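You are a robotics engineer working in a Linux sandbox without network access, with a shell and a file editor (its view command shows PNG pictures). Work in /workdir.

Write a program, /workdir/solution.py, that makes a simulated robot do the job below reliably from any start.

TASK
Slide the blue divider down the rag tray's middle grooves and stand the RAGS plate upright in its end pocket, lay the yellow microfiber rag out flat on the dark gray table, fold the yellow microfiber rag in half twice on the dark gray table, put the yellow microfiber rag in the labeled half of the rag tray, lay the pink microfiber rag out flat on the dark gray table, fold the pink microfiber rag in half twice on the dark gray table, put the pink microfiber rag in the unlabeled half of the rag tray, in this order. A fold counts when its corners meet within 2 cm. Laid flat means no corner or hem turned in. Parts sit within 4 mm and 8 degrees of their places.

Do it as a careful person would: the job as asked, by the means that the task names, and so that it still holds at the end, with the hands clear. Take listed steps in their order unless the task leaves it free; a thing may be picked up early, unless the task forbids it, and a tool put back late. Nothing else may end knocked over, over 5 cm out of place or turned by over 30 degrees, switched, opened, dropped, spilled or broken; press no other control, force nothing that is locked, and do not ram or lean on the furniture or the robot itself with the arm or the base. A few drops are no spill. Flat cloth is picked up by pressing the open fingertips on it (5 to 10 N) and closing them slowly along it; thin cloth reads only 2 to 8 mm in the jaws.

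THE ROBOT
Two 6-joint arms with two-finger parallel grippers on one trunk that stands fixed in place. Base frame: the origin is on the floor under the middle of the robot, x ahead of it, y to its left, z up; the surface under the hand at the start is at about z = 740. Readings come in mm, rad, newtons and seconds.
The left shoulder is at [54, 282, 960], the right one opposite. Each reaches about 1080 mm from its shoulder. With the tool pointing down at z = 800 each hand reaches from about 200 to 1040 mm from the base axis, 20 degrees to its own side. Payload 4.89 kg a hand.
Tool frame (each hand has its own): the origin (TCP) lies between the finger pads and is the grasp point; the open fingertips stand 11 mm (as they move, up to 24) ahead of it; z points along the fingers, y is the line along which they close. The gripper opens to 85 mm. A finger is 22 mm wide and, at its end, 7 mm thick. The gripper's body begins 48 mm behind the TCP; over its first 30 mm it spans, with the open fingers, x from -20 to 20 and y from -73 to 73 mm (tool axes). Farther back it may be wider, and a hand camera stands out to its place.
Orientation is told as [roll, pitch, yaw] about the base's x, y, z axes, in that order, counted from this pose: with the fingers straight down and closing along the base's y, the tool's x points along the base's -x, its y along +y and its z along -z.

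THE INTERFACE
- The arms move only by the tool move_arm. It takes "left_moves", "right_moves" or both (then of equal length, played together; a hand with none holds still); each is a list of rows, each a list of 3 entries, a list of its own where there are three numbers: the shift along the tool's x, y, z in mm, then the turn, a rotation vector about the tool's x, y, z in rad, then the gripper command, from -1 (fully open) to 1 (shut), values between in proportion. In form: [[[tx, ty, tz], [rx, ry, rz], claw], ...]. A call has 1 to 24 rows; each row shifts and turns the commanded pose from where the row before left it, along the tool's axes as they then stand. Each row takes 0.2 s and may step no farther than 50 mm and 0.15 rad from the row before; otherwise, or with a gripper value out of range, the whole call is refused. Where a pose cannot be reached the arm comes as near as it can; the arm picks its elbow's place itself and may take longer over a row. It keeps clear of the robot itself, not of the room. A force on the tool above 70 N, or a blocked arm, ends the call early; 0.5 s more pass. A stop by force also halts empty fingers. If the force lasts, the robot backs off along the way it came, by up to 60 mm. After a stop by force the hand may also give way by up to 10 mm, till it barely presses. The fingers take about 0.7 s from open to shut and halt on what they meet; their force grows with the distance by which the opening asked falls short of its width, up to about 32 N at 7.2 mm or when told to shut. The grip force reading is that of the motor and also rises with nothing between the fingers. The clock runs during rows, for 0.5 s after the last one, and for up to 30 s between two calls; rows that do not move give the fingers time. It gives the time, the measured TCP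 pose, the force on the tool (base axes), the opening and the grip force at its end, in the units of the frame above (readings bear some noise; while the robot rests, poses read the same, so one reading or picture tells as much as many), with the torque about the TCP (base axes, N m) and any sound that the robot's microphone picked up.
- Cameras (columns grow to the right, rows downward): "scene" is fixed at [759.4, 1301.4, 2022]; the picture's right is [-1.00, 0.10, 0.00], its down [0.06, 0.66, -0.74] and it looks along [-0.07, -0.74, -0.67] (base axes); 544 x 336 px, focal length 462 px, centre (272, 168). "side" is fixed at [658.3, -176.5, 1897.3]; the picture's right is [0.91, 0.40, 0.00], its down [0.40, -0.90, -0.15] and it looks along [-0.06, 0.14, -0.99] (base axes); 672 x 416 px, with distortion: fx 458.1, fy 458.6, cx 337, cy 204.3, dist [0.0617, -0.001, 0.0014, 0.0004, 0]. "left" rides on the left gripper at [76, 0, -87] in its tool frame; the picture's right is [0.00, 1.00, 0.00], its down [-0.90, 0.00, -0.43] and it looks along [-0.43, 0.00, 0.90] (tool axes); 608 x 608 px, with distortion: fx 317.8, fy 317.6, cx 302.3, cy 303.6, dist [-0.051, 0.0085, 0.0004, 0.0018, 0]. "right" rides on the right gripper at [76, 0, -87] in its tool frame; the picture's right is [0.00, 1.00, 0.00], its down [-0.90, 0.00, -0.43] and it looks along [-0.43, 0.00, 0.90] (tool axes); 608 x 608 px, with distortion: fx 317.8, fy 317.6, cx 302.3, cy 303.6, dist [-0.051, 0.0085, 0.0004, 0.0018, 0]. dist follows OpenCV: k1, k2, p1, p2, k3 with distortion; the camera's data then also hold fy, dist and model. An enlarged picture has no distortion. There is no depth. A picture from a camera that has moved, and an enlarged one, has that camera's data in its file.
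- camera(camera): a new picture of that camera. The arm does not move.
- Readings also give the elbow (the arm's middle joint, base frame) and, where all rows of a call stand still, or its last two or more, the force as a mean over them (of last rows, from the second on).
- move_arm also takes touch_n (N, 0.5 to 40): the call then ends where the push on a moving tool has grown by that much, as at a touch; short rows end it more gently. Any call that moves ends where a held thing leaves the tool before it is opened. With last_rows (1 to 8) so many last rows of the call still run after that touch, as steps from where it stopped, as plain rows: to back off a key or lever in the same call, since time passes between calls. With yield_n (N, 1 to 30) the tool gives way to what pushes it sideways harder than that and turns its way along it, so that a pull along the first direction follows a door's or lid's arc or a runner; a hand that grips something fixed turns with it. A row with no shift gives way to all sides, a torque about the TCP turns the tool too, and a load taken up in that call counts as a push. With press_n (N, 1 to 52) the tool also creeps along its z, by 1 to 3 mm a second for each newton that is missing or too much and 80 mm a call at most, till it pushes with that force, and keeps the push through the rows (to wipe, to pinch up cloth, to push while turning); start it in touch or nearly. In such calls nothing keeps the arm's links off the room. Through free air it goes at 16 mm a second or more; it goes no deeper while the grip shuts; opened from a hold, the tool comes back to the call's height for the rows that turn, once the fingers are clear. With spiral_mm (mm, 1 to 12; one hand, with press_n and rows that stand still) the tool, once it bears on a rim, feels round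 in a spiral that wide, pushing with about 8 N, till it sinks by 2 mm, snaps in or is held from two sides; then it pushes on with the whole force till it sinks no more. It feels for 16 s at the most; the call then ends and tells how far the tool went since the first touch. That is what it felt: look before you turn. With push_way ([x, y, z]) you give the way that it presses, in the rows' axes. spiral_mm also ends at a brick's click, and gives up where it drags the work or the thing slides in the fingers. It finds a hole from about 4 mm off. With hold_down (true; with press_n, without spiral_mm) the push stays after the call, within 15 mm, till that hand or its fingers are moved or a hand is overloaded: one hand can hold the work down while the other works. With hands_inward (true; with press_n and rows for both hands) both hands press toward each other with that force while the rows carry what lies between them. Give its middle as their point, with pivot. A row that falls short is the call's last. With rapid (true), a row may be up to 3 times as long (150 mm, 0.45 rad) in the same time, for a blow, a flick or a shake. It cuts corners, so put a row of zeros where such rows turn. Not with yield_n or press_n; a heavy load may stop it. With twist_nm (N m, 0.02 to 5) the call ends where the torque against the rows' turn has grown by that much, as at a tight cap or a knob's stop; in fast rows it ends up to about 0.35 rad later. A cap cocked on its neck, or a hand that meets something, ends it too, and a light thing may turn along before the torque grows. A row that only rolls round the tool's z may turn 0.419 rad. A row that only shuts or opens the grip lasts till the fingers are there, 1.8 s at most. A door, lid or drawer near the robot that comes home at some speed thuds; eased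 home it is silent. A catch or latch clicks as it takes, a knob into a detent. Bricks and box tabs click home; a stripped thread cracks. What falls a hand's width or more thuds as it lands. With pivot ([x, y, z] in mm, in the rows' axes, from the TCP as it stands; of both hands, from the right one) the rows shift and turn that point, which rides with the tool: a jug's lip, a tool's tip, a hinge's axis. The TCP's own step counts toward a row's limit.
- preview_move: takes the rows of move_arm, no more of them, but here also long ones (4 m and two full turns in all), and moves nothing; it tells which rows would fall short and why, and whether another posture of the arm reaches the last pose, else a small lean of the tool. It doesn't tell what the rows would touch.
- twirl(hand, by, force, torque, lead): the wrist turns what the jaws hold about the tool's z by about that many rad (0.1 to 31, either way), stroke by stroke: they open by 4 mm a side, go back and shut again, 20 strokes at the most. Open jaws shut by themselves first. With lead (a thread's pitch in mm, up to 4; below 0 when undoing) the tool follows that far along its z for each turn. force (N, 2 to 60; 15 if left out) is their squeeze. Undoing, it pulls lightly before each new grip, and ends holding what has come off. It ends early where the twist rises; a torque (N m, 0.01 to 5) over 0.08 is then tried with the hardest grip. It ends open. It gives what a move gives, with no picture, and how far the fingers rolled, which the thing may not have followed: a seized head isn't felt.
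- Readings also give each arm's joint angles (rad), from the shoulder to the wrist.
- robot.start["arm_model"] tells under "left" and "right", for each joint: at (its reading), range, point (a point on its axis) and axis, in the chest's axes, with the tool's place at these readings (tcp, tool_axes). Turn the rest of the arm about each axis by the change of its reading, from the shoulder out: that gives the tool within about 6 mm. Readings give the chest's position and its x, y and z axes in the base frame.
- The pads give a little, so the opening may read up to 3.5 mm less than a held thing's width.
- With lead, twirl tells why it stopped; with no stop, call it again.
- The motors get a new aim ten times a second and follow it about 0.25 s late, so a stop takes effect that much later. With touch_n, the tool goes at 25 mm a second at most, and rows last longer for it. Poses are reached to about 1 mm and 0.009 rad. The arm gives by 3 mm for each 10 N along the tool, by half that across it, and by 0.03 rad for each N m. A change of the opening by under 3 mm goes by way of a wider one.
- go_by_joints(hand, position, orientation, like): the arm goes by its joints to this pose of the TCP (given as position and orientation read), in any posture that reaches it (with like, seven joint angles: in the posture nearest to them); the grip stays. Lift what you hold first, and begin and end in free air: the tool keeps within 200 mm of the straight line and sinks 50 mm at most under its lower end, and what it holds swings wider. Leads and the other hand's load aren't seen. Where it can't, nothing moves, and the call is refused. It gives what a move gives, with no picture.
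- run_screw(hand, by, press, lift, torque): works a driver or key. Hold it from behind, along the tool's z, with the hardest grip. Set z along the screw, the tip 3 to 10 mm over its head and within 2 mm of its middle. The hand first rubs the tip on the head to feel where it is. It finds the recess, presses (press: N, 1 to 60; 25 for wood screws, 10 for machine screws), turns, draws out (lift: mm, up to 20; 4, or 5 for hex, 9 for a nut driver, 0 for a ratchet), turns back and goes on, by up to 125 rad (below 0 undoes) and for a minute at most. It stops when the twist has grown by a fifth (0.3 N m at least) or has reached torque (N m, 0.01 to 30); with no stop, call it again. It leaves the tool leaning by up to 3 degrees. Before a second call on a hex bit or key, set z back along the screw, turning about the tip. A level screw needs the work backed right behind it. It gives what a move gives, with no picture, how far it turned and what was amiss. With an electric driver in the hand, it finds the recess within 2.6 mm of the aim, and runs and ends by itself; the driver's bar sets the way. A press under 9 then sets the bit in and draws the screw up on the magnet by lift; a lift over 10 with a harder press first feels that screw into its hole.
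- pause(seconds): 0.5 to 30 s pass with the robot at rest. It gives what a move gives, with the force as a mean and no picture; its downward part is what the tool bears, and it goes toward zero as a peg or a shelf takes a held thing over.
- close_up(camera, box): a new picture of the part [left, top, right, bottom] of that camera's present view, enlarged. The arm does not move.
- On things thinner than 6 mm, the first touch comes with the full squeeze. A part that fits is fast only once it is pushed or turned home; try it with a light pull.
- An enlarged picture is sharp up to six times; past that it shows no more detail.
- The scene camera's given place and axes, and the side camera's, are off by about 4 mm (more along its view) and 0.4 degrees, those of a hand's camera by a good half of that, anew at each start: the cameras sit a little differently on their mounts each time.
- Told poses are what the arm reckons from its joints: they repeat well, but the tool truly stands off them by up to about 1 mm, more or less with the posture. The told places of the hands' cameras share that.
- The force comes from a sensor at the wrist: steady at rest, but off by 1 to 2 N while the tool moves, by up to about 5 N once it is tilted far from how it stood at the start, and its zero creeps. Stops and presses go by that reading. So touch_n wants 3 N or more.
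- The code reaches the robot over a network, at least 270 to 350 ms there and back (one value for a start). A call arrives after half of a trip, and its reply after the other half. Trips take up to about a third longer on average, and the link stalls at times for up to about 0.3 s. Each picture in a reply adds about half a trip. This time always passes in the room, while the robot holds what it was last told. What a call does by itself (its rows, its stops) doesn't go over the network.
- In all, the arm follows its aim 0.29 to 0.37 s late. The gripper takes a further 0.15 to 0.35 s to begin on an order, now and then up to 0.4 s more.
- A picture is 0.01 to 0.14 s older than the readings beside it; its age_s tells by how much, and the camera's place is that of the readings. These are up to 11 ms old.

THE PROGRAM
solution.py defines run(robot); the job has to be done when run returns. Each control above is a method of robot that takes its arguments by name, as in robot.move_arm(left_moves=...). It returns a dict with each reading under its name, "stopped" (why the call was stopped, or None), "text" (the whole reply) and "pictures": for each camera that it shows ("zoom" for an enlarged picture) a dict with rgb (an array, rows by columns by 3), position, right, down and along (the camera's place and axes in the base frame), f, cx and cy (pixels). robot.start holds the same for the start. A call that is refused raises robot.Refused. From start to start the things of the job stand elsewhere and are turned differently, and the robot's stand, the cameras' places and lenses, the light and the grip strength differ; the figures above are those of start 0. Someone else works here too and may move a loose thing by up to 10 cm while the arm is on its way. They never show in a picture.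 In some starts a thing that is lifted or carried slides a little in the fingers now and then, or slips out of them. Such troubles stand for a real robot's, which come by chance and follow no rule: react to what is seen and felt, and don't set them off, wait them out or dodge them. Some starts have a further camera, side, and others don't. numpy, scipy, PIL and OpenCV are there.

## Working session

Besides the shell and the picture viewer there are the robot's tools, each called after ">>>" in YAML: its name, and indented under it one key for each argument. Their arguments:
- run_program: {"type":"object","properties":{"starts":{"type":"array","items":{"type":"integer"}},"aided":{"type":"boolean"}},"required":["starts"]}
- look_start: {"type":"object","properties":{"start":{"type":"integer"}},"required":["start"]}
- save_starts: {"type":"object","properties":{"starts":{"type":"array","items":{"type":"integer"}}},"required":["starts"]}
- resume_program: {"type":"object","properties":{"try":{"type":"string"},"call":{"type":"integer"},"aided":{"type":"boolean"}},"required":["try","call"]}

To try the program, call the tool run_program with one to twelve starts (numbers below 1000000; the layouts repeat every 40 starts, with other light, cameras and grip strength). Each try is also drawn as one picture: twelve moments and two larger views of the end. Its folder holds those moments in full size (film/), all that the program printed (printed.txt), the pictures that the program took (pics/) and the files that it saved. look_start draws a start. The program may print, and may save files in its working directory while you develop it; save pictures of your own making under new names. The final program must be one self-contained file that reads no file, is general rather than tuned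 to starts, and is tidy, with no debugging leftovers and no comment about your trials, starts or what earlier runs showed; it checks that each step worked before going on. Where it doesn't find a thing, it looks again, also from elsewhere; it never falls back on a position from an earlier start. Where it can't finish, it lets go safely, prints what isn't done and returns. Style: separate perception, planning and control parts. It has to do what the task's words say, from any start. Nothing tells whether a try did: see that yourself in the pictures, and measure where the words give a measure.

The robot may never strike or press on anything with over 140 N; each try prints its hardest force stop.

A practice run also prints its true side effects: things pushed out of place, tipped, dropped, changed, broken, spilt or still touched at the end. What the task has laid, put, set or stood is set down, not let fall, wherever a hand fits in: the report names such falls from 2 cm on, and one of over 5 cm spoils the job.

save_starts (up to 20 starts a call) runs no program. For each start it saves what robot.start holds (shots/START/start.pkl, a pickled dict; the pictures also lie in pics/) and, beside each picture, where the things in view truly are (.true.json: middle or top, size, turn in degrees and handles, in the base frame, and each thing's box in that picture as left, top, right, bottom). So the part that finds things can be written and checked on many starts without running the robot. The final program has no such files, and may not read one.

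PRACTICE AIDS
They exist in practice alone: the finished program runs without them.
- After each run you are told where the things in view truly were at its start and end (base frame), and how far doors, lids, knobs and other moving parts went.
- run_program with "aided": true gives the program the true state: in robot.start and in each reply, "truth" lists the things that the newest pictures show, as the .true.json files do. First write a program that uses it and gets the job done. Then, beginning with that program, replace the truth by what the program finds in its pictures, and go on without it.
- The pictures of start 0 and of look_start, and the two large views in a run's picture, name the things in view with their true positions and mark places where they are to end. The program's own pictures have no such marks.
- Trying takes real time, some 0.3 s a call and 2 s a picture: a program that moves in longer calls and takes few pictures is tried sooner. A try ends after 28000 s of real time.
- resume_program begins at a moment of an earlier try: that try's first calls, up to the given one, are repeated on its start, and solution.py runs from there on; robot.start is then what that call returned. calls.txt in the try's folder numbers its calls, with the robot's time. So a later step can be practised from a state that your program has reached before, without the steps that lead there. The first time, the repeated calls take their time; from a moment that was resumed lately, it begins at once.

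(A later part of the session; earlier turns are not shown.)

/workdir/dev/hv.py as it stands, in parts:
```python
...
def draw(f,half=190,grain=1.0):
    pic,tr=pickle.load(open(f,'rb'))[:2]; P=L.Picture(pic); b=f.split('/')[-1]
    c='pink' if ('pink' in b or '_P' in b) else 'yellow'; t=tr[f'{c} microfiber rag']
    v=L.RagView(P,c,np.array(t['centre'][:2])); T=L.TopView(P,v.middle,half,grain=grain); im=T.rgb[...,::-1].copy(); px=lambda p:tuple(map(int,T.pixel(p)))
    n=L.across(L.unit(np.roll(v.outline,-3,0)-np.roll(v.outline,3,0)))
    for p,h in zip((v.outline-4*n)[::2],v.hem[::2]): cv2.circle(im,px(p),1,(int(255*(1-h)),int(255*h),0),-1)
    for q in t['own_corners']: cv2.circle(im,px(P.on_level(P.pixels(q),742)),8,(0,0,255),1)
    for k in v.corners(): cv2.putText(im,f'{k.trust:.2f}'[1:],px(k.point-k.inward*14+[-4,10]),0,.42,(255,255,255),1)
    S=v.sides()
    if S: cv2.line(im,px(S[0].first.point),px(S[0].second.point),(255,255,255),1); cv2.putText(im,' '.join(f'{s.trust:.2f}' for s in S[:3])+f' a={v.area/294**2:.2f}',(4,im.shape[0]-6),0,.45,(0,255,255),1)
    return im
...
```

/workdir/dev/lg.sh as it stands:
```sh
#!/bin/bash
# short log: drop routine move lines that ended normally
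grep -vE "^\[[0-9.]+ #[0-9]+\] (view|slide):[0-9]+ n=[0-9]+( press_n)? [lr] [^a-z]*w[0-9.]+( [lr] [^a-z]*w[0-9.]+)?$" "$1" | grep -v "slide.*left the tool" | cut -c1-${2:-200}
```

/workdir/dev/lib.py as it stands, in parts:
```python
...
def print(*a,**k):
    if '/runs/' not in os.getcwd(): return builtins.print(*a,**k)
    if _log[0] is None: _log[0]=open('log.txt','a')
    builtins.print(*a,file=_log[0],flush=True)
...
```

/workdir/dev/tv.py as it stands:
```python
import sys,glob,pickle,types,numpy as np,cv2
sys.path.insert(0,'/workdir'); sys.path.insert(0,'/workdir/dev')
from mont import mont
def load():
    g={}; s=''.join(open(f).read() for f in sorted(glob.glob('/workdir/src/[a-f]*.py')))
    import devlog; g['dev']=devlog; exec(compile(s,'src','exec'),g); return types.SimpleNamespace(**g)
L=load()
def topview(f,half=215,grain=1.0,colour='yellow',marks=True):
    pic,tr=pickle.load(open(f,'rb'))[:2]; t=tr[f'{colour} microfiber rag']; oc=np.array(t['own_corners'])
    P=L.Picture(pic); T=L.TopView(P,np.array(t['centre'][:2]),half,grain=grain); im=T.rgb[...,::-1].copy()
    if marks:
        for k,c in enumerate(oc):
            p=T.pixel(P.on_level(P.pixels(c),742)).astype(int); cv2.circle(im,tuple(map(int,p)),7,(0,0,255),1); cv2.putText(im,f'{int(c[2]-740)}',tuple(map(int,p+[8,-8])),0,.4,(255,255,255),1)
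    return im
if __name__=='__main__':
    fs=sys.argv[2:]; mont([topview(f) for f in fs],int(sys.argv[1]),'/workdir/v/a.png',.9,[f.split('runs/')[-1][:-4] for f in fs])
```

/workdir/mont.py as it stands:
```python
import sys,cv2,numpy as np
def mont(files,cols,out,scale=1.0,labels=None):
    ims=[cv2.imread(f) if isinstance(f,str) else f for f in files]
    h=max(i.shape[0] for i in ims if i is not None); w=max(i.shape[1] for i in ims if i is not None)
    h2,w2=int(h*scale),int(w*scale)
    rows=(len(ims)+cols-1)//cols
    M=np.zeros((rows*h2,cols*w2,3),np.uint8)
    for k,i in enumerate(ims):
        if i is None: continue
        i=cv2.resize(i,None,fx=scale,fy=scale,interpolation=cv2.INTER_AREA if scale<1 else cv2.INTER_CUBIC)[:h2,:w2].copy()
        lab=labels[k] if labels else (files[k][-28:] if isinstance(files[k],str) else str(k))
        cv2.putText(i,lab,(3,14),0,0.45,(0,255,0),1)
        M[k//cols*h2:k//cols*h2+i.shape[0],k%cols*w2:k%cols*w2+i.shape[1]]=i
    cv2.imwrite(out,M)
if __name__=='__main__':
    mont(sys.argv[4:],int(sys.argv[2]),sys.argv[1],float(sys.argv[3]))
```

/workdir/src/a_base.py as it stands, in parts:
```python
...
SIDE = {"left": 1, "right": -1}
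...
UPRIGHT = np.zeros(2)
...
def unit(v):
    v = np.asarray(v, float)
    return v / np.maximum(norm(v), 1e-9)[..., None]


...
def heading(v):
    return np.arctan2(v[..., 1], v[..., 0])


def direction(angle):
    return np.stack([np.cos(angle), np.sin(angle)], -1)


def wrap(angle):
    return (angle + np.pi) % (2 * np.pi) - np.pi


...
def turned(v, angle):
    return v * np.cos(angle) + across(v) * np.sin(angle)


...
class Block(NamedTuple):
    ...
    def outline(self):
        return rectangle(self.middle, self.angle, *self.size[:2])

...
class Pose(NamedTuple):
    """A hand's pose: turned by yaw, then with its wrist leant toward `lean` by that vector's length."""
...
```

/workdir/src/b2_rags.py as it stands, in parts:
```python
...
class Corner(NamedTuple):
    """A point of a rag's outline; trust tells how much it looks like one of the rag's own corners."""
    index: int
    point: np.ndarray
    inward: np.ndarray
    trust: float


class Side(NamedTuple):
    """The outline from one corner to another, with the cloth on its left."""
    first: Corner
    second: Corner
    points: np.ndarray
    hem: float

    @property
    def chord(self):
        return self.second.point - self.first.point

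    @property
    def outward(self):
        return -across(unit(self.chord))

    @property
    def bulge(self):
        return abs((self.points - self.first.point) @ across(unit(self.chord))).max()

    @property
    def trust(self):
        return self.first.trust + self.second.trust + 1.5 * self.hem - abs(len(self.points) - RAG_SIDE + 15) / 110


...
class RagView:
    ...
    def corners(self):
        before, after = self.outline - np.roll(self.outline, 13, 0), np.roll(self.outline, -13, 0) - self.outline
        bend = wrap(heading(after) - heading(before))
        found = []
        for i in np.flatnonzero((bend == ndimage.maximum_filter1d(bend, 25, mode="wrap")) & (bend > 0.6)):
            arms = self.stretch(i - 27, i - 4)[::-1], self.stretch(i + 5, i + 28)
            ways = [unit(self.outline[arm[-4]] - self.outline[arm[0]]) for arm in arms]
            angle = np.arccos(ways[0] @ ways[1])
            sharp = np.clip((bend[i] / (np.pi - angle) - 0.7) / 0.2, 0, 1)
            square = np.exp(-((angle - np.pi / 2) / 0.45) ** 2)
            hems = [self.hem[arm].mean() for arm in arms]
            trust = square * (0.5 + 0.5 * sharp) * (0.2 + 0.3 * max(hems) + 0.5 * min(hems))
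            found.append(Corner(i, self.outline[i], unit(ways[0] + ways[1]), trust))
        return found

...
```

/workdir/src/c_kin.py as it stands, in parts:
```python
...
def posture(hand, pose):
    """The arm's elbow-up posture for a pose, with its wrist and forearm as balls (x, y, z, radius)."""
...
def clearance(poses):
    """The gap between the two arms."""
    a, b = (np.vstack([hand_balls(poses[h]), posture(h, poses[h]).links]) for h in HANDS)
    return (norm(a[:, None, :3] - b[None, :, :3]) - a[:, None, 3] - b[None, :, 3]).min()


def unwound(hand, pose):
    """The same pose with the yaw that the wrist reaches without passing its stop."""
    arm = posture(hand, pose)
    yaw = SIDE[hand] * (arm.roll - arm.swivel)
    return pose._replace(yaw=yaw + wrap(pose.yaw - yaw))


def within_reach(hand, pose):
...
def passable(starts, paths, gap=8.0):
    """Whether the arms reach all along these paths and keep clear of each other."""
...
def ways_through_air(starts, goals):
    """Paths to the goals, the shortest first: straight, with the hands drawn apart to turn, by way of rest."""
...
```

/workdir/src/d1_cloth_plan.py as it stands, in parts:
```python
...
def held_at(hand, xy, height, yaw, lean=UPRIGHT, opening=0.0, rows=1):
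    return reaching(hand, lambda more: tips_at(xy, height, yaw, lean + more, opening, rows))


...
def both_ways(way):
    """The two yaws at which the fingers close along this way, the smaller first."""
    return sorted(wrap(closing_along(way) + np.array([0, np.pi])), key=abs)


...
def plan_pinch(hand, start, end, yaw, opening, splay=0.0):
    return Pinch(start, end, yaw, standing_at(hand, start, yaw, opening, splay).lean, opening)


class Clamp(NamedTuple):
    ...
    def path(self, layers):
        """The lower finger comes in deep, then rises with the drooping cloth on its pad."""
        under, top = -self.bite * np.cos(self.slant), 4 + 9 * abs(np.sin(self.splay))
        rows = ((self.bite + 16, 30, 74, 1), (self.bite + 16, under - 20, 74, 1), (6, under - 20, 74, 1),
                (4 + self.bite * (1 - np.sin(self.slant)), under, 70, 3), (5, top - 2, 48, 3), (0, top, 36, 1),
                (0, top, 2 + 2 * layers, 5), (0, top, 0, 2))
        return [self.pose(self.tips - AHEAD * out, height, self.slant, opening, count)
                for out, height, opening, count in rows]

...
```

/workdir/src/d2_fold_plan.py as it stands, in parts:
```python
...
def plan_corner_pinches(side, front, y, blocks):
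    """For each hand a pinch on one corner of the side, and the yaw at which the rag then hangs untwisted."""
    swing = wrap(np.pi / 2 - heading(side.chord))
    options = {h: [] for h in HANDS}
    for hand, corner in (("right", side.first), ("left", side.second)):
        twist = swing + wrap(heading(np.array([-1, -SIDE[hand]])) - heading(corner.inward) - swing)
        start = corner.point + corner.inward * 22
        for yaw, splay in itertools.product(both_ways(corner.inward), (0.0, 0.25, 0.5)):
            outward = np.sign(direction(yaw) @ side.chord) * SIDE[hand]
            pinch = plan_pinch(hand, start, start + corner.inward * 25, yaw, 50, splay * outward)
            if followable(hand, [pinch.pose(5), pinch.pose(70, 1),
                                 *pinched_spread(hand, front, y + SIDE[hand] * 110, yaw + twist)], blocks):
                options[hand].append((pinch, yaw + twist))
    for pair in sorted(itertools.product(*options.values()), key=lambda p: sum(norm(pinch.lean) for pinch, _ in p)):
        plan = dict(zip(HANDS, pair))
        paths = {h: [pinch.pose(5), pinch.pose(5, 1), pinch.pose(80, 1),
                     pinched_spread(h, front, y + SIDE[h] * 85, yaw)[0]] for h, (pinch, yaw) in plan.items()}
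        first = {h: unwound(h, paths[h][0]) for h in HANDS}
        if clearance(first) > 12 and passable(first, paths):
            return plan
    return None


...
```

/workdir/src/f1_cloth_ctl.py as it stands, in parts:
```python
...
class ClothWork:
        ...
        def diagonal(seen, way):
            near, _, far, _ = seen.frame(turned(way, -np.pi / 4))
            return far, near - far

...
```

```bash
cd /workdir; cut -c1-150 tmp/results.txt; bash dev/lg.sh runs/033_start2/log.txt 220
```

```text
033_start6 TROUBLE the fingers hold nothing
033_start6
033_start8 TROUBLE no clear way for the arms
033_start8
033_start2 TROUBLE the rag does not come to the table's edge
033_start2
033_start4 TROUBLE the rag does not come to the table's edge
033_start4
033_start7 TROUBLE the rag does not come to the table's edge
033_start7
033_start5 TROUBLE the rag does not come to the table's edge
033_start5
033_start9 TROUBLE the rag does not come to the table's edge
033_start9
033_start3 TROUBLE the rag does not come to the table's edge
033_start3
033_start10 TROUBLE the rag does not come to the table's edge
033_start10
033_start11 TROUBLE the rag does not come to the table's edge
033_start11
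033_start0 TROUBLE the rag does not come to the table's edge
033_start0
033_start1 TROUBLE the fingers hold nothing
033_start1 fold_Y [[-4,6,10],[12,1,-6],[8,4,-4],[-16,-11,-2]] 30; fold1 [[6,151,-2],[1,-144,-2],[4,-140,-2],[-10,133,8]] 295;
TOP 2 01_park_P 0.24 806 [[784,451,741],[821,342,741],[956,310,745],[775,317,741]] sides [134, 115, 138, 181] max 222
TOP 2 02_layflat_Y 0.3 802 [[536,416,741],[493,324,741],[516,176,741],[589,387,742]] sides [60, 101, 149, 223] max 240
flat? [165.  182.7  93.5 275.8] [33.8 21.6  3.6 12.3] 0.3 0.53
[9.9 #7] pinch:895 n=6 l [586, 364, 831] F[-0.3, -0.3, 0.5] w49.9 r [536, 193, 834] F[0.1, -0.2, 0.1] w49.6
[11.3 #8] pinch:896 n=2 l [586, 364, 767] F[0.3, 0.0, 0.7] w49.9 r [537, 193, 768] F[0.0, -0.3, 0.3] w49.6
[14.4 #9] pinch:897 n=10 press_n l [584, 340, 766] F[0.9, 2.4, 9.5] w2.9 r [552, 213, 767] F[-1.0, -3.6, 12.0] w1.9
[18.2 #10] spread_by_corners:936 n=14 l [460, 125, 1083] F[-0.4, -0.5, -0.1] w2.9 r [460, -45, 1083] F[0.3, -0.2, -0.2] w1.9
[20.8 #11] stretch:917 n=12 touch_n l [459, 156, 1084] F[0.1, -0.9, 0.6] w2.9 r [460, -75, 1083] F[-0.1, 0.5, 0.1] w1.9 stopped in row 8 (left hand): the force on the tool changed by as much as was asked; the commanded p
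span 231
[25.4 #12] spread_by_corners:939 n=18 l [676, 152, 772] F[-0.4, 0.0, 0.1] w2.9 r [676, -72, 772] F[-0.4, -0.1, -0.2] w1.9
[27.6 #13] spread_by_corners:941 n=6 l [675, 152, 833] F[0.1, -0.1, 0.1] w36.8 r [676, -72, 833] F[-0.5, -0.1, -0.7] w36.0
TOP 2 03_layflat_Y 0.96 756 [[426,197,744],[417,-95,741],[681,-70,741],[700,175,741]] sides [274, 292, 265, 245] max 391
flat? [290.5 283.4 290.8 290.7] [ 5.6 28.  15.8  1.8] 0.951 0.89
to_edge [[  46.1 -131.8]
 [  54.7  155. ]] 0.03
TOP 2 04_toedge_Y 0.93 751 [[381,184,720],[400,-104,713],[661,-106,741],[659,175,741]] sides [278, 288, 262, 281] max 403
to_edge [[  27.4 -146.6]
 [  10.3  135. ]] -0.06
TOP 2 05_toedge_Y 0.86 751 [[383,189,706],[405,-99,696],[636,-114,741],[647,167,741]] sides [267, 289, 235, 281] max 396
to_edge [[  21.8 -143.4]
 [  20.8  142.7]] -0.0
TOP 2 06_toedge_Y 0.79 751 [[391,188,682],[409,-98,673],[616,-114,741],[627,167,741]] sides [244, 286, 218, 281] max 381
to_edge [[  26.2 -146.9]
 [  26.4  144.2]] 0.0
TOP 2 07_toedge_Y 0.7 751 [[391,185,653],[405,-98,650],[591,-112,741],[601,170,741]] sides [228, 283, 207, 282] max 368
to_edge [[  24.5 -146.8]
 [  25.3  140.6]] 0.0
TOP 2 08_toedge_Y 0.62 751 [[394,192,634],[408,-96,626],[568,-109,741],[578,173,741]] sides [213, 288, 197, 282] max 363
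TROUBLE the rag does not come to the table's edge
```

```bash
cd /workdir; python3 dev/tv.py 4 runs/033_start{2,4,7,1}/03_*.pkl runs/033_start{2,4,7,1}/04_*.pkl; for s in 0 1 3 4 5 7 9 10 11; do grep -A2 -E "TOP.* 0[34]_" runs/033_start$s/log.txt | grep -v "^\[[0-9]" | grep -v "^--" | cut -c1-150; done
```

```text
TOP 0 03_layflat_Y 0.98 763 [[415,250,749],[421,-43,742],[708,-15,741],[692,239,750]] sides [277, 293, 288, 254] max 395
flat? [291.  290.  298.  295.8] [ 2.  17.9 13.9  4.5] 0.989 0.91
to_edge [[  46.4 -155.9]
TOP 0 04_toedge_Y 0.95 760 [[377,257,732],[383,-35,726],[669,-23,741],[657,240,750]] sides [281, 292, 286, 263] max 404
to_edge [[   7.7 -144.1]
 [   0.3  142.1]] -0.03
TOP 1 03_layflat_Y 0.99 751 [[411,193,742],[421,-97,747],[707,-98,741],[692,180,751]] sides [281, 290, 286, 278] max 415
flat? [294.8 292.3 299.5 294.2] [ 3.6  4.  14.9  2.5] 1.003 0.95
to_edge [[  42.3 -137.9]
TOP 1 04_toedge_Y 0.97 751 [[383,185,730],[381,-106,735],[668,-112,741],[661,166,751]] sides [279, 291, 287, 278] max 411
to_edge [[  -0.2 -143.5]
 [   2.7  143.7]] 0.01
TOP 3 03_layflat_Y 0.97 759 [[518,204,747],[514,-88,741],[787,-63,741],[801,181,741]] sides [283, 292, 274, 244] max 393
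flat? [289.8 285.6 292.4 289.4] [ 5.1 19.9 14.4  0.8] 0.956 0.9
to_edge [[  41.5 -129. ]
TOP 3 04_toedge_Y 0.93 752 [[478,190,727],[500,-99,714],[764,-106,741],[763,173,741]] sides [285, 290, 265, 279] max 411
to_edge [[  25.8 -146. ]
 [   3.7  139.1]] -0.08
TOP 4 03_layflat_Y 0.97 760 [[467,361,748],[461,70,741],[752,65,742],[730,331,741]] sides [264, 291, 291, 266] max 410
flat? [295.5 294.2 295.9 295.1] [ 3.8  8.7 17.1  0.7] 1.0 0.91
to_edge [[  36.4 -134.7]
TOP 4 04_toedge_Y 0.96 753 [[429,350,735],[442,60,721],[719,55,742],[719,335,741]] sides [290, 290, 277, 280] max 413
to_edge [[  21.5 -150.5]
 [   1.1  144.4]] -0.07
TOP 5 03_layflat_Y 0.97 756 [[421,184,751],[422,-110,741],[707,-102,743],[703,173,741]] sides [282, 294, 285, 275] max 404
flat? [286.  285.9 292.6 287.2] [ 6.  10.3 12.3  2.5] 0.952 0.92
to_edge [[  45.9 -148.4]
TOP 5 04_toedge_Y 0.94 755 [[377,185,731],[385,-109,726],[666,-102,742],[669,175,744]] sides [292, 294, 281, 277] max 407
to_edge [[   9.3 -143.2]
 [  -0.6  137.9]] -0.04
TOP 7 03_layflat_Y 0.97 755 [[358,180,745],[366,-112,741],[631,-71,741],[642,177,741]] sides [284, 292, 268, 248] max 399
flat? [290.5 290.8 296.4 291.7] [ 4.7 27.  12.   2.6] 0.974 0.92
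to_edge [[  44.1 -149.3]
TOP 7 04_toedge_Y 0.94 750 [[331,183,719],[347,-107,717],[613,-104,741],[611,175,741]] sides [280, 290, 267, 279] max 402
to_edge [[  26.6 -149.7]
 [  10.6  135.4]] -0.06
TOP 9 03_layflat_Y 0.95 756 [[371,296,742],[371,3,741],[629,34,741],[641,271,750]] sides [271, 293, 259, 237] max 380
flat? [291.4 286.  294.2 293.3] [ 4.9 27.7 22.6  3.1] 0.96 0.87
to_edge [[  47.4 -139.9]
TOP 9 04_toedge_Y 0.93 752 [[332,291,721],[350,1,713],[611,0,741],[604,269,752]] sides [274, 290, 262, 269] max 403
to_edge [[  25.3 -147.4]
 [   8.2  139.3]] -0.06
TOP 10 03_layflat_Y 0.95 760 [[568,205,750],[563,-85,752],[821,-49,741],[839,172,741]] sides [273, 290, 260, 221] max 377
flat? [289.5 290.2 300.7 295.3] [ 4.7 29.9 25.8  1.6] 0.971 0.88
to_edge [[  37.2 -130.8]
TOP 10 04_toedge_Y 0.9 757 [[528,186,724],[533,-99,721],[800,-67,741],[804,165,743]] sides [277, 285, 269, 232] max 378
to_edge [[  24.4 -146.9]
 [   5.5  138.5]] -0.07
TOP 11 03_layflat_Y 0.83 765 [[456,487,749],[362,207,745],[618,194,741],[638,422,741]] sides [193, 295, 256, 228] max 349
flat? [306.2 285.5 219.5 295.6] [ 8.4 46.9 14.5  6. ] 0.833 0.83
to_edge [[ 35.9 -77.2]
TOP 11 04_toedge_Y 0.89 759 [[332,437,738],[334,147,711],[592,174,741],[614,405,741]] sides [283, 291, 261, 232] max 381
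to_edge [[  16.  -140. ]
 [   0.   149.9]] -0.05
```

View /workdir/v/a.png

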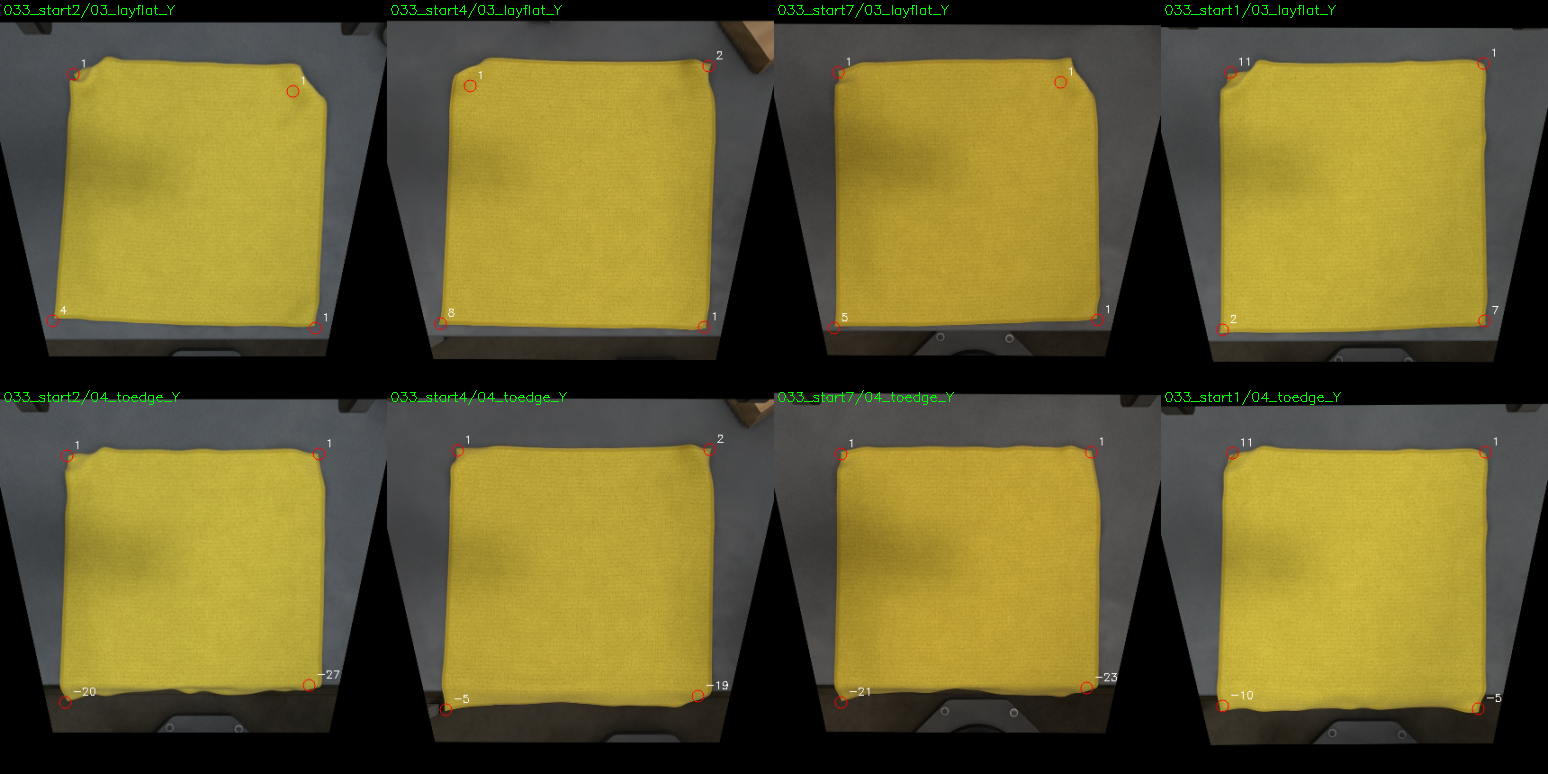

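```bash
cd /workdir; bash dev/lg.sh runs/033_start1/log.txt 190 | sed -n '12,80p'; tail -4 runs/033_start6/log.txt | cut -c1-200; tail -5 runs/033_start8/log.txt | cut -c1-200; python3 dev/tv.py 5 $(ls runs/033_start1/*.pkl | tail -n +5)
```

```text
TOP 1 03_layflat_Y 0.99 751 [[411,193,742],[421,-97,747],[707,-98,741],[692,180,751]] sides [281, 290, 286, 278] max 415
flat? [294.8 292.3 299.5 294.2] [ 3.6  4.  14.9  2.5] 1.003 0.95
to_edge [[  42.3 -137.9]
 [  33.6  155. ]] -0.03
TOP 1 04_toedge_Y 0.97 751 [[383,185,730],[381,-106,735],[668,-112,741],[661,166,751]] sides [279, 291, 287, 278] max 411
to_edge [[  -0.2 -143.5]
 [   2.7  143.7]] 0.01
clamps [403.0, -76.49, 26.0, 1.57, 0.0, 0.7, -0.2] [403.0, 156.68, 23.58, -1.57, -0.25, 0.7, -0.2]
[57.2 #31] clamp:910 n=8 l [382, 155, 806] F[-0.2, 3.2, -2.3] w74.8 r [379, -77, 806] F[1.3, -0.3, -1.0] w73.9
[63.3 #32] clamp:911 n=19 r [388, -76, 762] F[1.4, -0.3, 0.5] w2.0 l [388, 150, 765] F[0.6, 3.5, -1.5] w1.7
[66.5 #33] spread_from_edge:961 n=10 r [461, -70, 1084] F[1.3, 0.5, -0.4] w1.7 l [461, 145, 1083] F[-1.5, 2.0, 0.1] w1.7
[68.5 #34] stretch:917 n=12 touch_n l [461, 156, 1084] F[-0.5, -0.6, 0.5] w1.7 r [461, -82, 1084] F[0.9, 2.0, -0.5] w1.7 stopped in row 6 (right hand): the force on the tool changed by as mu
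span 244
[73.1 #35] spread_from_edge:964 n=18 l [680, 153, 780] F[-0.3, 1.1, 0.7] w1.7 r [679, -80, 777] F[-0.4, 0.0, 0.1] w1.7
[76.0 #36] spread_from_edge:966 n=10 l [722, 152, 833] F[-0.6, 1.5, -0.9] w26.0 r [723, -78, 830] F[-0.3, 0.3, 0.0] w26.3
TOP 1 05_layflat_Y 1.0 751 [[706,184,741],[694,-110,741],[401,-99,746],[413,185,741]] sides [293, 294, 293, 284] max 416
flat? [298.6 297.6 297.9 301.1] [ 3.9  1.9  1.3 11. ] 1.032 0.98
to_edge [[  17.4 -142.2]
 [  29.2  158.7]] 0.03
TOP 1 06_toedge_Y 0.99 745 [[678,185,741],[677,-107,741],[385,-109,737],[391,174,731]] sides [287, 292, 292, 283] max 415
to_edge [[   0.7 -151.6]
 [   1.4  150.8]] -0.01
clamps [403.0, -83.39, 27.2, 1.57, 0.0, 0.7, -0.2] [403.0, 162.83, 26.64, -1.57, -0.25, 0.7, -0.2]
[94.8 #48] clamp:910 n=8 l [380, 159, 805] F[-0.7, 3.3, -1.9] w73.9 r [378, -83, 806] F[1.3, -1.3, -1.9] w73.9
[100.5 #49] clamp:911 n=19 r [387, -84, 764] F[1.4, -0.6, 0.8] w2.8 l [388, 156, 766] F[1.2, 3.9, 2.7] w2.5
[105.2 #50] fold:1004 n=19 r [648, -80, 779] F[0.6, 0.5, -0.1] w2.8 l [649, 156, 779] F[-0.5, 0.8, 1.3] w2.5
[108.1 #51] fold:1008 n=10 r [692, -79, 832] F[0.7, 0.3, -0.3] w25.5 l [691, 155, 835] F[-0.6, 1.1, 0.0] w26.0
TOP 1 07_fold_Y 0.51 753 [[675,185,741],[670,-110,741],[673,-106,741],[659,167,751]] sides [26, 295, 5, 273] max 295
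folded [149.7 299.7 148.7 300.6] [1.4 5.  1.1 2.3]
to_edge [[145.9 150.4]
 [294.6 148.7]] 1.57
TOP 1 08_toedge_Y 0.5 752 [[388,125,736],[677,108,741],[674,111,741],[403,108,750]] sides [26, 289, 4, 271] max 289
to_edge [[ -5.5 -65.1]
 [  2.3  84.5]] 0.03
clamps [403.0, 48.78, 29.63, 1.57, 0.0, 0.7, -0.2]
[130.7 #63] clamp:910 n=8 l [479, 430, 999] F[-1.1, 0.6, -0.4] w84.3 r [375, 49, 806] F[0.9, -0.7, -1.8] w74.8
[136.2 #64] clamp:911 n=19 r [388, 49, 765] F[2.1, -0.5, 3.8] w2.8
[140.9 #65] fold:1004 n=19 r [631, 41, 782] F[0.3, 0.0, 0.3] w2.8
[143.8 #66] fold:1008 n=10 r [676, 41, 838] F[-0.2, 0.4, -0.7] w26.3
TOP 1 09_fold_Y 0.26 759 [[659,112,757],[674,107,741],[671,110,743],[646,95,745]] sides [24, 22, 4, 29] max 30
folded [149.5 151.  150.4 151.3] [2.3 0.5 6.2 0.6]
to_edge [[307.4  76.2]] 2.39
TOP 1 10_toedge_Y 0.26 759 [[380,31,753],[378,47,725],[372,42,741],[398,32,745]] sides [19, 32, 17, 28] max 32
to_edge [[-2.8  5.2]] 0.0
[169.3 #80] clamp:910 n=8 l [479, 430, 1000] F[-0.6, 0.3, -0.6] w85.1 r [367, 45, 805] F[0.5, -0.8, -0.4] w74.5
[174.9 #81] clamp:911 n=19 r [388, 45, 763] F[1.0, -0.4, -1.0] w0.0
TROUBLE the fingers hold nothing
[20.4 #12] pinch:895 n=7 l [804, 315, 831] F[-0.1, -0.5, -0.1] w49.6 r [690, 164, 831] F[0.1, -0.2, 0.1] w49.9
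[21.8 #13] pinch:896 n=2 l [804, 315, 768] F[0.1, -0.8, 0.9] w49.6 r [691, 164, 768] F[0.6, -0.3, 0.7] w49.9
[24.7 #14] pinch:897 n=10 press_n l [829, 319, 766] F[-2.0, -1.0, 7.9] w0.0 r [714, 172, 765] F[-0.2, -0.4, 11.7] w8.4
TROUBLE the fingers hold nothing
[22.8 #11] stretch:917 n=12 touch_n l [559, 373, 1082] F[0.1, -2.9, 0.2] w2.3 r [562, 126, 1081] F[0.6, 3.5, -0.1] w2.3 stopped in row 9 (left hand): the force on the tool changed by as much as was as
span 246
[27.4 #12] spread_by_corners:939 n=18 l [776, 371, 772] F[-0.4, -0.9, 0.8] w2.3 r [776, 130, 773] F[-0.1, 1.4, 1.0] w2.7
[29.6 #13] spread_by_corners:941 n=6 l [776, 369, 833] F[0.0, -0.1, -0.3] w36.3 r [776, 131, 833] F[0.1, 0.3, -0.2] w36.3
TROUBLE no clear way for the arms
```

View /workdir/v/a.png

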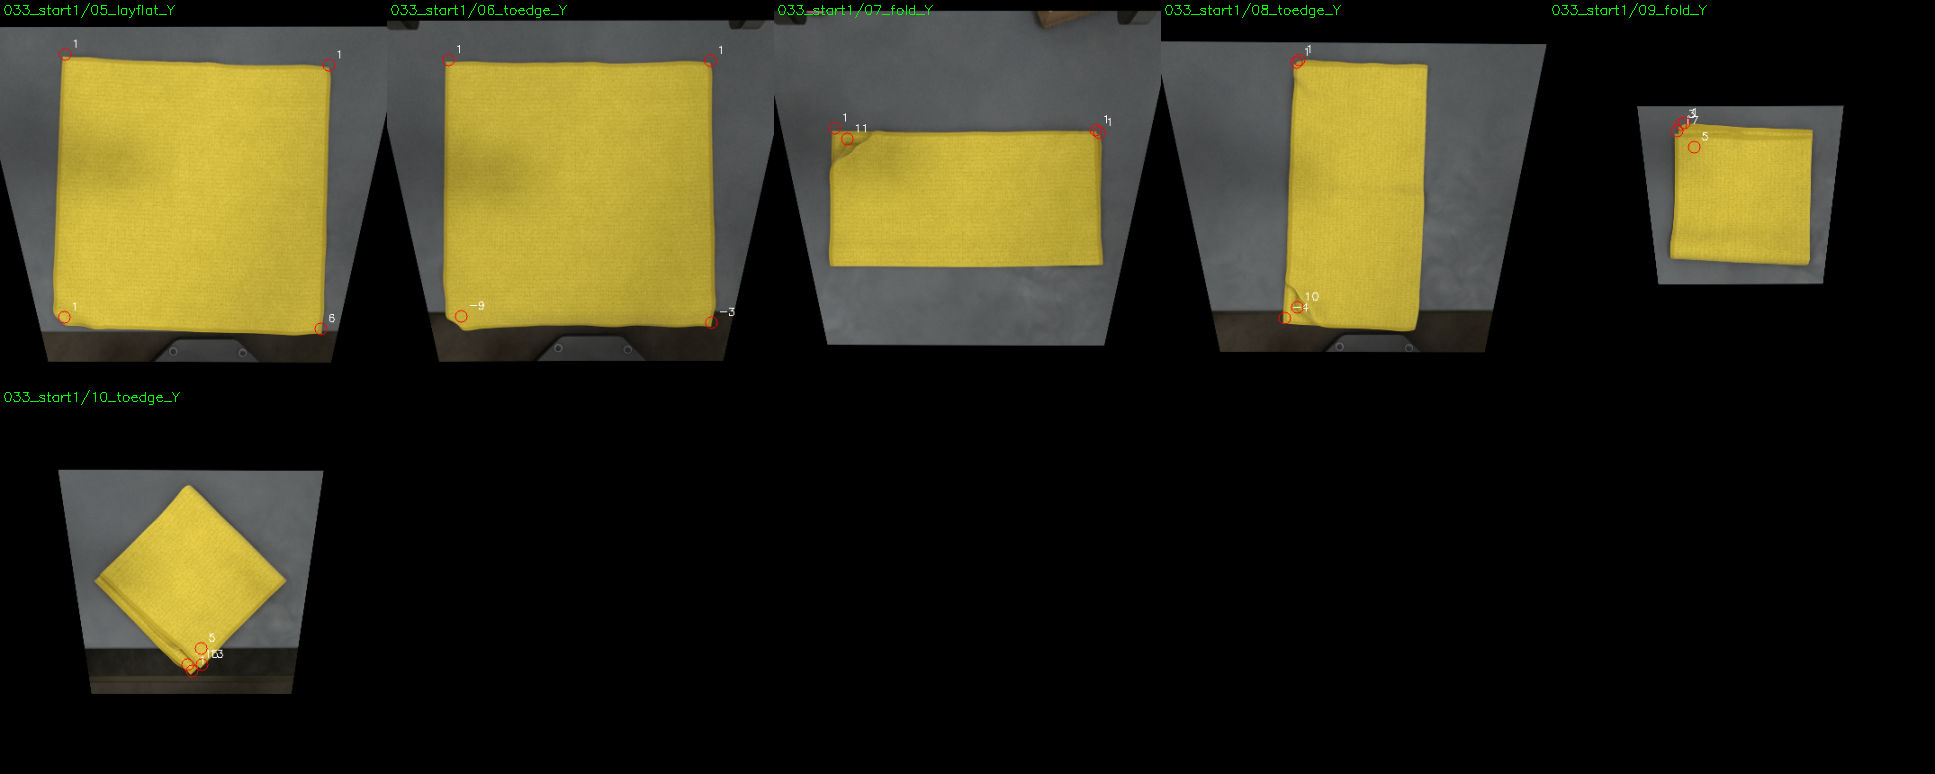

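```bash
cd /workdir; bash dev/lg.sh runs/033_start6/log.txt 190 | head; ls runs/033_start6 runs/033_start6/film; python3 dev/hv.py 3 170 runs/033_start6/02*.pkl runs/033_start8/02*.pkl runs/033_start11/02*.pkl; tail -3 runs/033_start8/calls.txt | cut -c1-400
```

```text
TOP 6 01_park_P 0.23 813 [[948,333,741],[936,232,741],[1002,152,741],[837,180,743]] sides [189, 101, 103, 167] max 189
TOP 6 02_layflat_Y 0.26 811 [[769,344,741],[685,264,746],[668,153,741],[768,310,741]] sides [34, 116, 112, 186] max 216
flat? [130.7 199.3  86.9 243.8] [27.5 18.5 10.   9.8] 0.276 0.56
[20.4 #12] pinch:895 n=7 l [804, 315, 831] F[-0.1, -0.5, -0.1] w49.6 r [690, 164, 831] F[0.1, -0.2, 0.1] w49.9
[21.8 #13] pinch:896 n=2 l [804, 315, 768] F[0.1, -0.8, 0.9] w49.6 r [691, 164, 768] F[0.6, -0.3, 0.7] w49.9
[24.7 #14] pinch:897 n=10 press_n l [829, 319, 766] F[-2.0, -1.0, 7.9] w0.0 r [714, 172, 765] F[-0.2, -0.4, 11.7] w8.4
TROUBLE the fingers hold nothing
runs/033_start6:
01_park_P.jpg
01_park_P.pkl
02_layflat_Y.jpg
02_layflat_Y.pkl
calls.txt
film
film.png
log.txt
pics
printed.txt
solution.py

runs/033_start6/film:
00_0s.png
01_0s.png
02_6s.png
03_6s.png
04_6s.png
05_13s.png
06_13s.png
07_20s.png
08_20s.png
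09_20s.png
10_25s.png
11_25s.png
11 22.8 s move_arm
12 27.4 s move_arm
13 29.6 s move_arm
```

View /workdir/v/a.png

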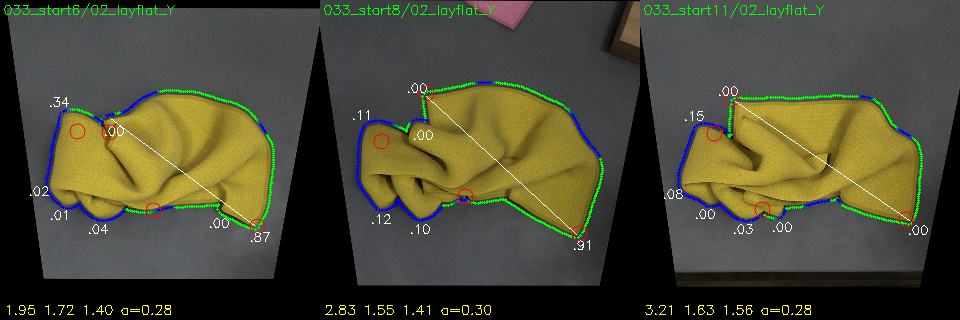

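```bash
cd /workdir; python3 - <<'EOF'
import re
def sub(f,a,b):
    s=open(f).read(); assert a in s,(f,a); open(f,'w').write(s.replace(a,b,1))
sub('src/d1_cloth_plan.py','''        rows = ((self.bite + 16, 30, 74, 1), (self.bite + 16, under - 20, 74, 1), (6, under - 20, 74, 1),
                (4 + self.bite * (1 - np.sin(self.slant)), under, 70, 3), (5, top - 2, 48, 3), (0, top, 36, 1),
                (0, top, 2 + 2 * layers, 5), (0, top, 0, 2))''','''        deep = max(under - 20, top + 3 + 4 * layers - 84 * np.sin(self.slant))
        rows = ((self.bite + 16, 30, 84, 1), (self.bite + 16, deep, 84, 1), (5, deep, 84, 1),
                (4 + self.bite * (1 - np.sin(self.slant)), max(under, deep + 8), 76, 3), (5, top - 2, 52, 3),
                (0, top, 36 + 2 * layers, 1), (0, top, 2 + 2 * layers, 5), (0, top, 0, 2))''')
sub('src/b2_rags.py','''    point: np.ndarray
    inward: np.ndarray
    trust''','''    point: np.ndarray
    trust''')
sub('src/b2_rags.py','Corner(i, self.outline[i], unit(ways[0] + ways[1]), trust)','Corner(i, self.outline[i], trust)')
sub('src/b2_rags.py','''    @property
    def bulge(self):''','''    @property
    def inward(self):
        """At each end, the way into the cloth along the rag's diagonal."""
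        return (turned(unit(self.points[30] - self.points[6]), np.pi / 4),
                turned(unit(self.points[-30] - self.points[-6]), -np.pi / 4))

    @property
    def bulge(self):''')
sub('src/d2_fold_plan.py','''    for hand, corner in (("right", side.first), ("left", side.second)):
        twist = swing + wrap(heading(np.array([-1, -SIDE[hand]])) - heading(corner.inward) - swing)
        start = corner.point + corner.inward * 22
        for yaw, splay in itertools.product(both_ways(corner.inward), (0.0, 0.25, 0.5)):
            outward = np.sign(direction(yaw) @ side.chord) * SIDE[hand]
            pinch = plan_pinch(hand, start, start + corner.inward * 25, yaw, 50, splay * outward)''','''    for hand, corner, inward in zip(("right", "left"), (side.first, side.second), side.inward):
        twist = swing + wrap(heading(np.array([-1, -SIDE[hand]])) - heading(inward) - swing)
        start = corner.point + inward * 22
        for yaw, splay in itertools.product(both_ways(inward), (0.0, 0.25, 0.5)):
            outward = np.sign(direction(yaw) @ side.chord) * SIDE[hand]
            pinch = plan_pinch(hand, start, start + inward * 25, yaw, 50, splay * outward)''')
sub('dev/hv.py',"px(k.point-k.inward*14+[-4,10])","px(k.point+L.unit(k.point-v.middle)*14+[-4,10])")
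EOF
cat > tmp/way.py <<'EOF'
import sys; sys.path.insert(0,'/workdir/dev'); from tv import *
globals().update(vars(L))
for yl in np.arange(-3,3.2,.75):
  out=''
  for yr in np.arange(-3,3.2,.75):
    st={'left':unwound('left',Pose(np.array([776,369,833.]),yl,UPRIGHT,36)),'right':unwound('right',Pose(np.array([776,131,833.]),yr,UPRIGHT,36))}
    over=np.array([655,250.]); g={"left": held_at("left", over + [5, 0], 290, 0.0, opening=85),"right": held_at("right", [min(over[0] - 50, 600), over[1] - 350], 270, 0.0, opening=85)}
    out+=' '+''.join('Y' if passable(st,p) else '.' for p in ways_through_air(st,g))+f'{clearance(st):4.0f}'+('r' if within_reach('right',st['right']) else '-')
  print(f'{yl:5.2f}',out)
print(clearance(g),[within_reach(h,g[h]) for h in g], posture('right',st['right']).spare_reach)
EOF
python3 tmp/way.py
```

```text
-3.00  .... 109r ....  90r ....  69r .... 104r .... 108r .... 114r .... 114r .... 114r .... 108r
-2.25  .... 114r .... 100r ....  84r .... 114r .... 114r .... 114r .... 114r .... 114r .... 114r
-1.50  .... 114r .... 107r ....  84r .... 114r .... 114r .... 114r .... 114r .... 114r .... 114r
-0.75  .... 114r .... 107r ....  80r .... 104r .... 114r .... 114r .... 114r .... 114r .... 114r
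 0.00  .... 108r ....  92r ....  68r .... 101r .... 108r .... 114r .... 114r .... 114r .... 108r
 0.75  .... 100r ....  96r ....  53r ....  66r .... 101r .... 104r .... 114r .... 114r .... 104r
 1.50  ....  68r ....  48r ....  18r ....  53r ....  68r ....  80r ....  84r ....  84r ....  69r
 2.25  ....  94r ....  52r ....  48r ....  96r ....  92r .... 107r .... 107r .... 100r ....  90r
 3.00  .... 108r ....  94r ....  68r .... 100r .... 108r .... 114r .... 114r .... 114r .... 109r
207.93749236874223 [True, True] 15.23281637645573
```

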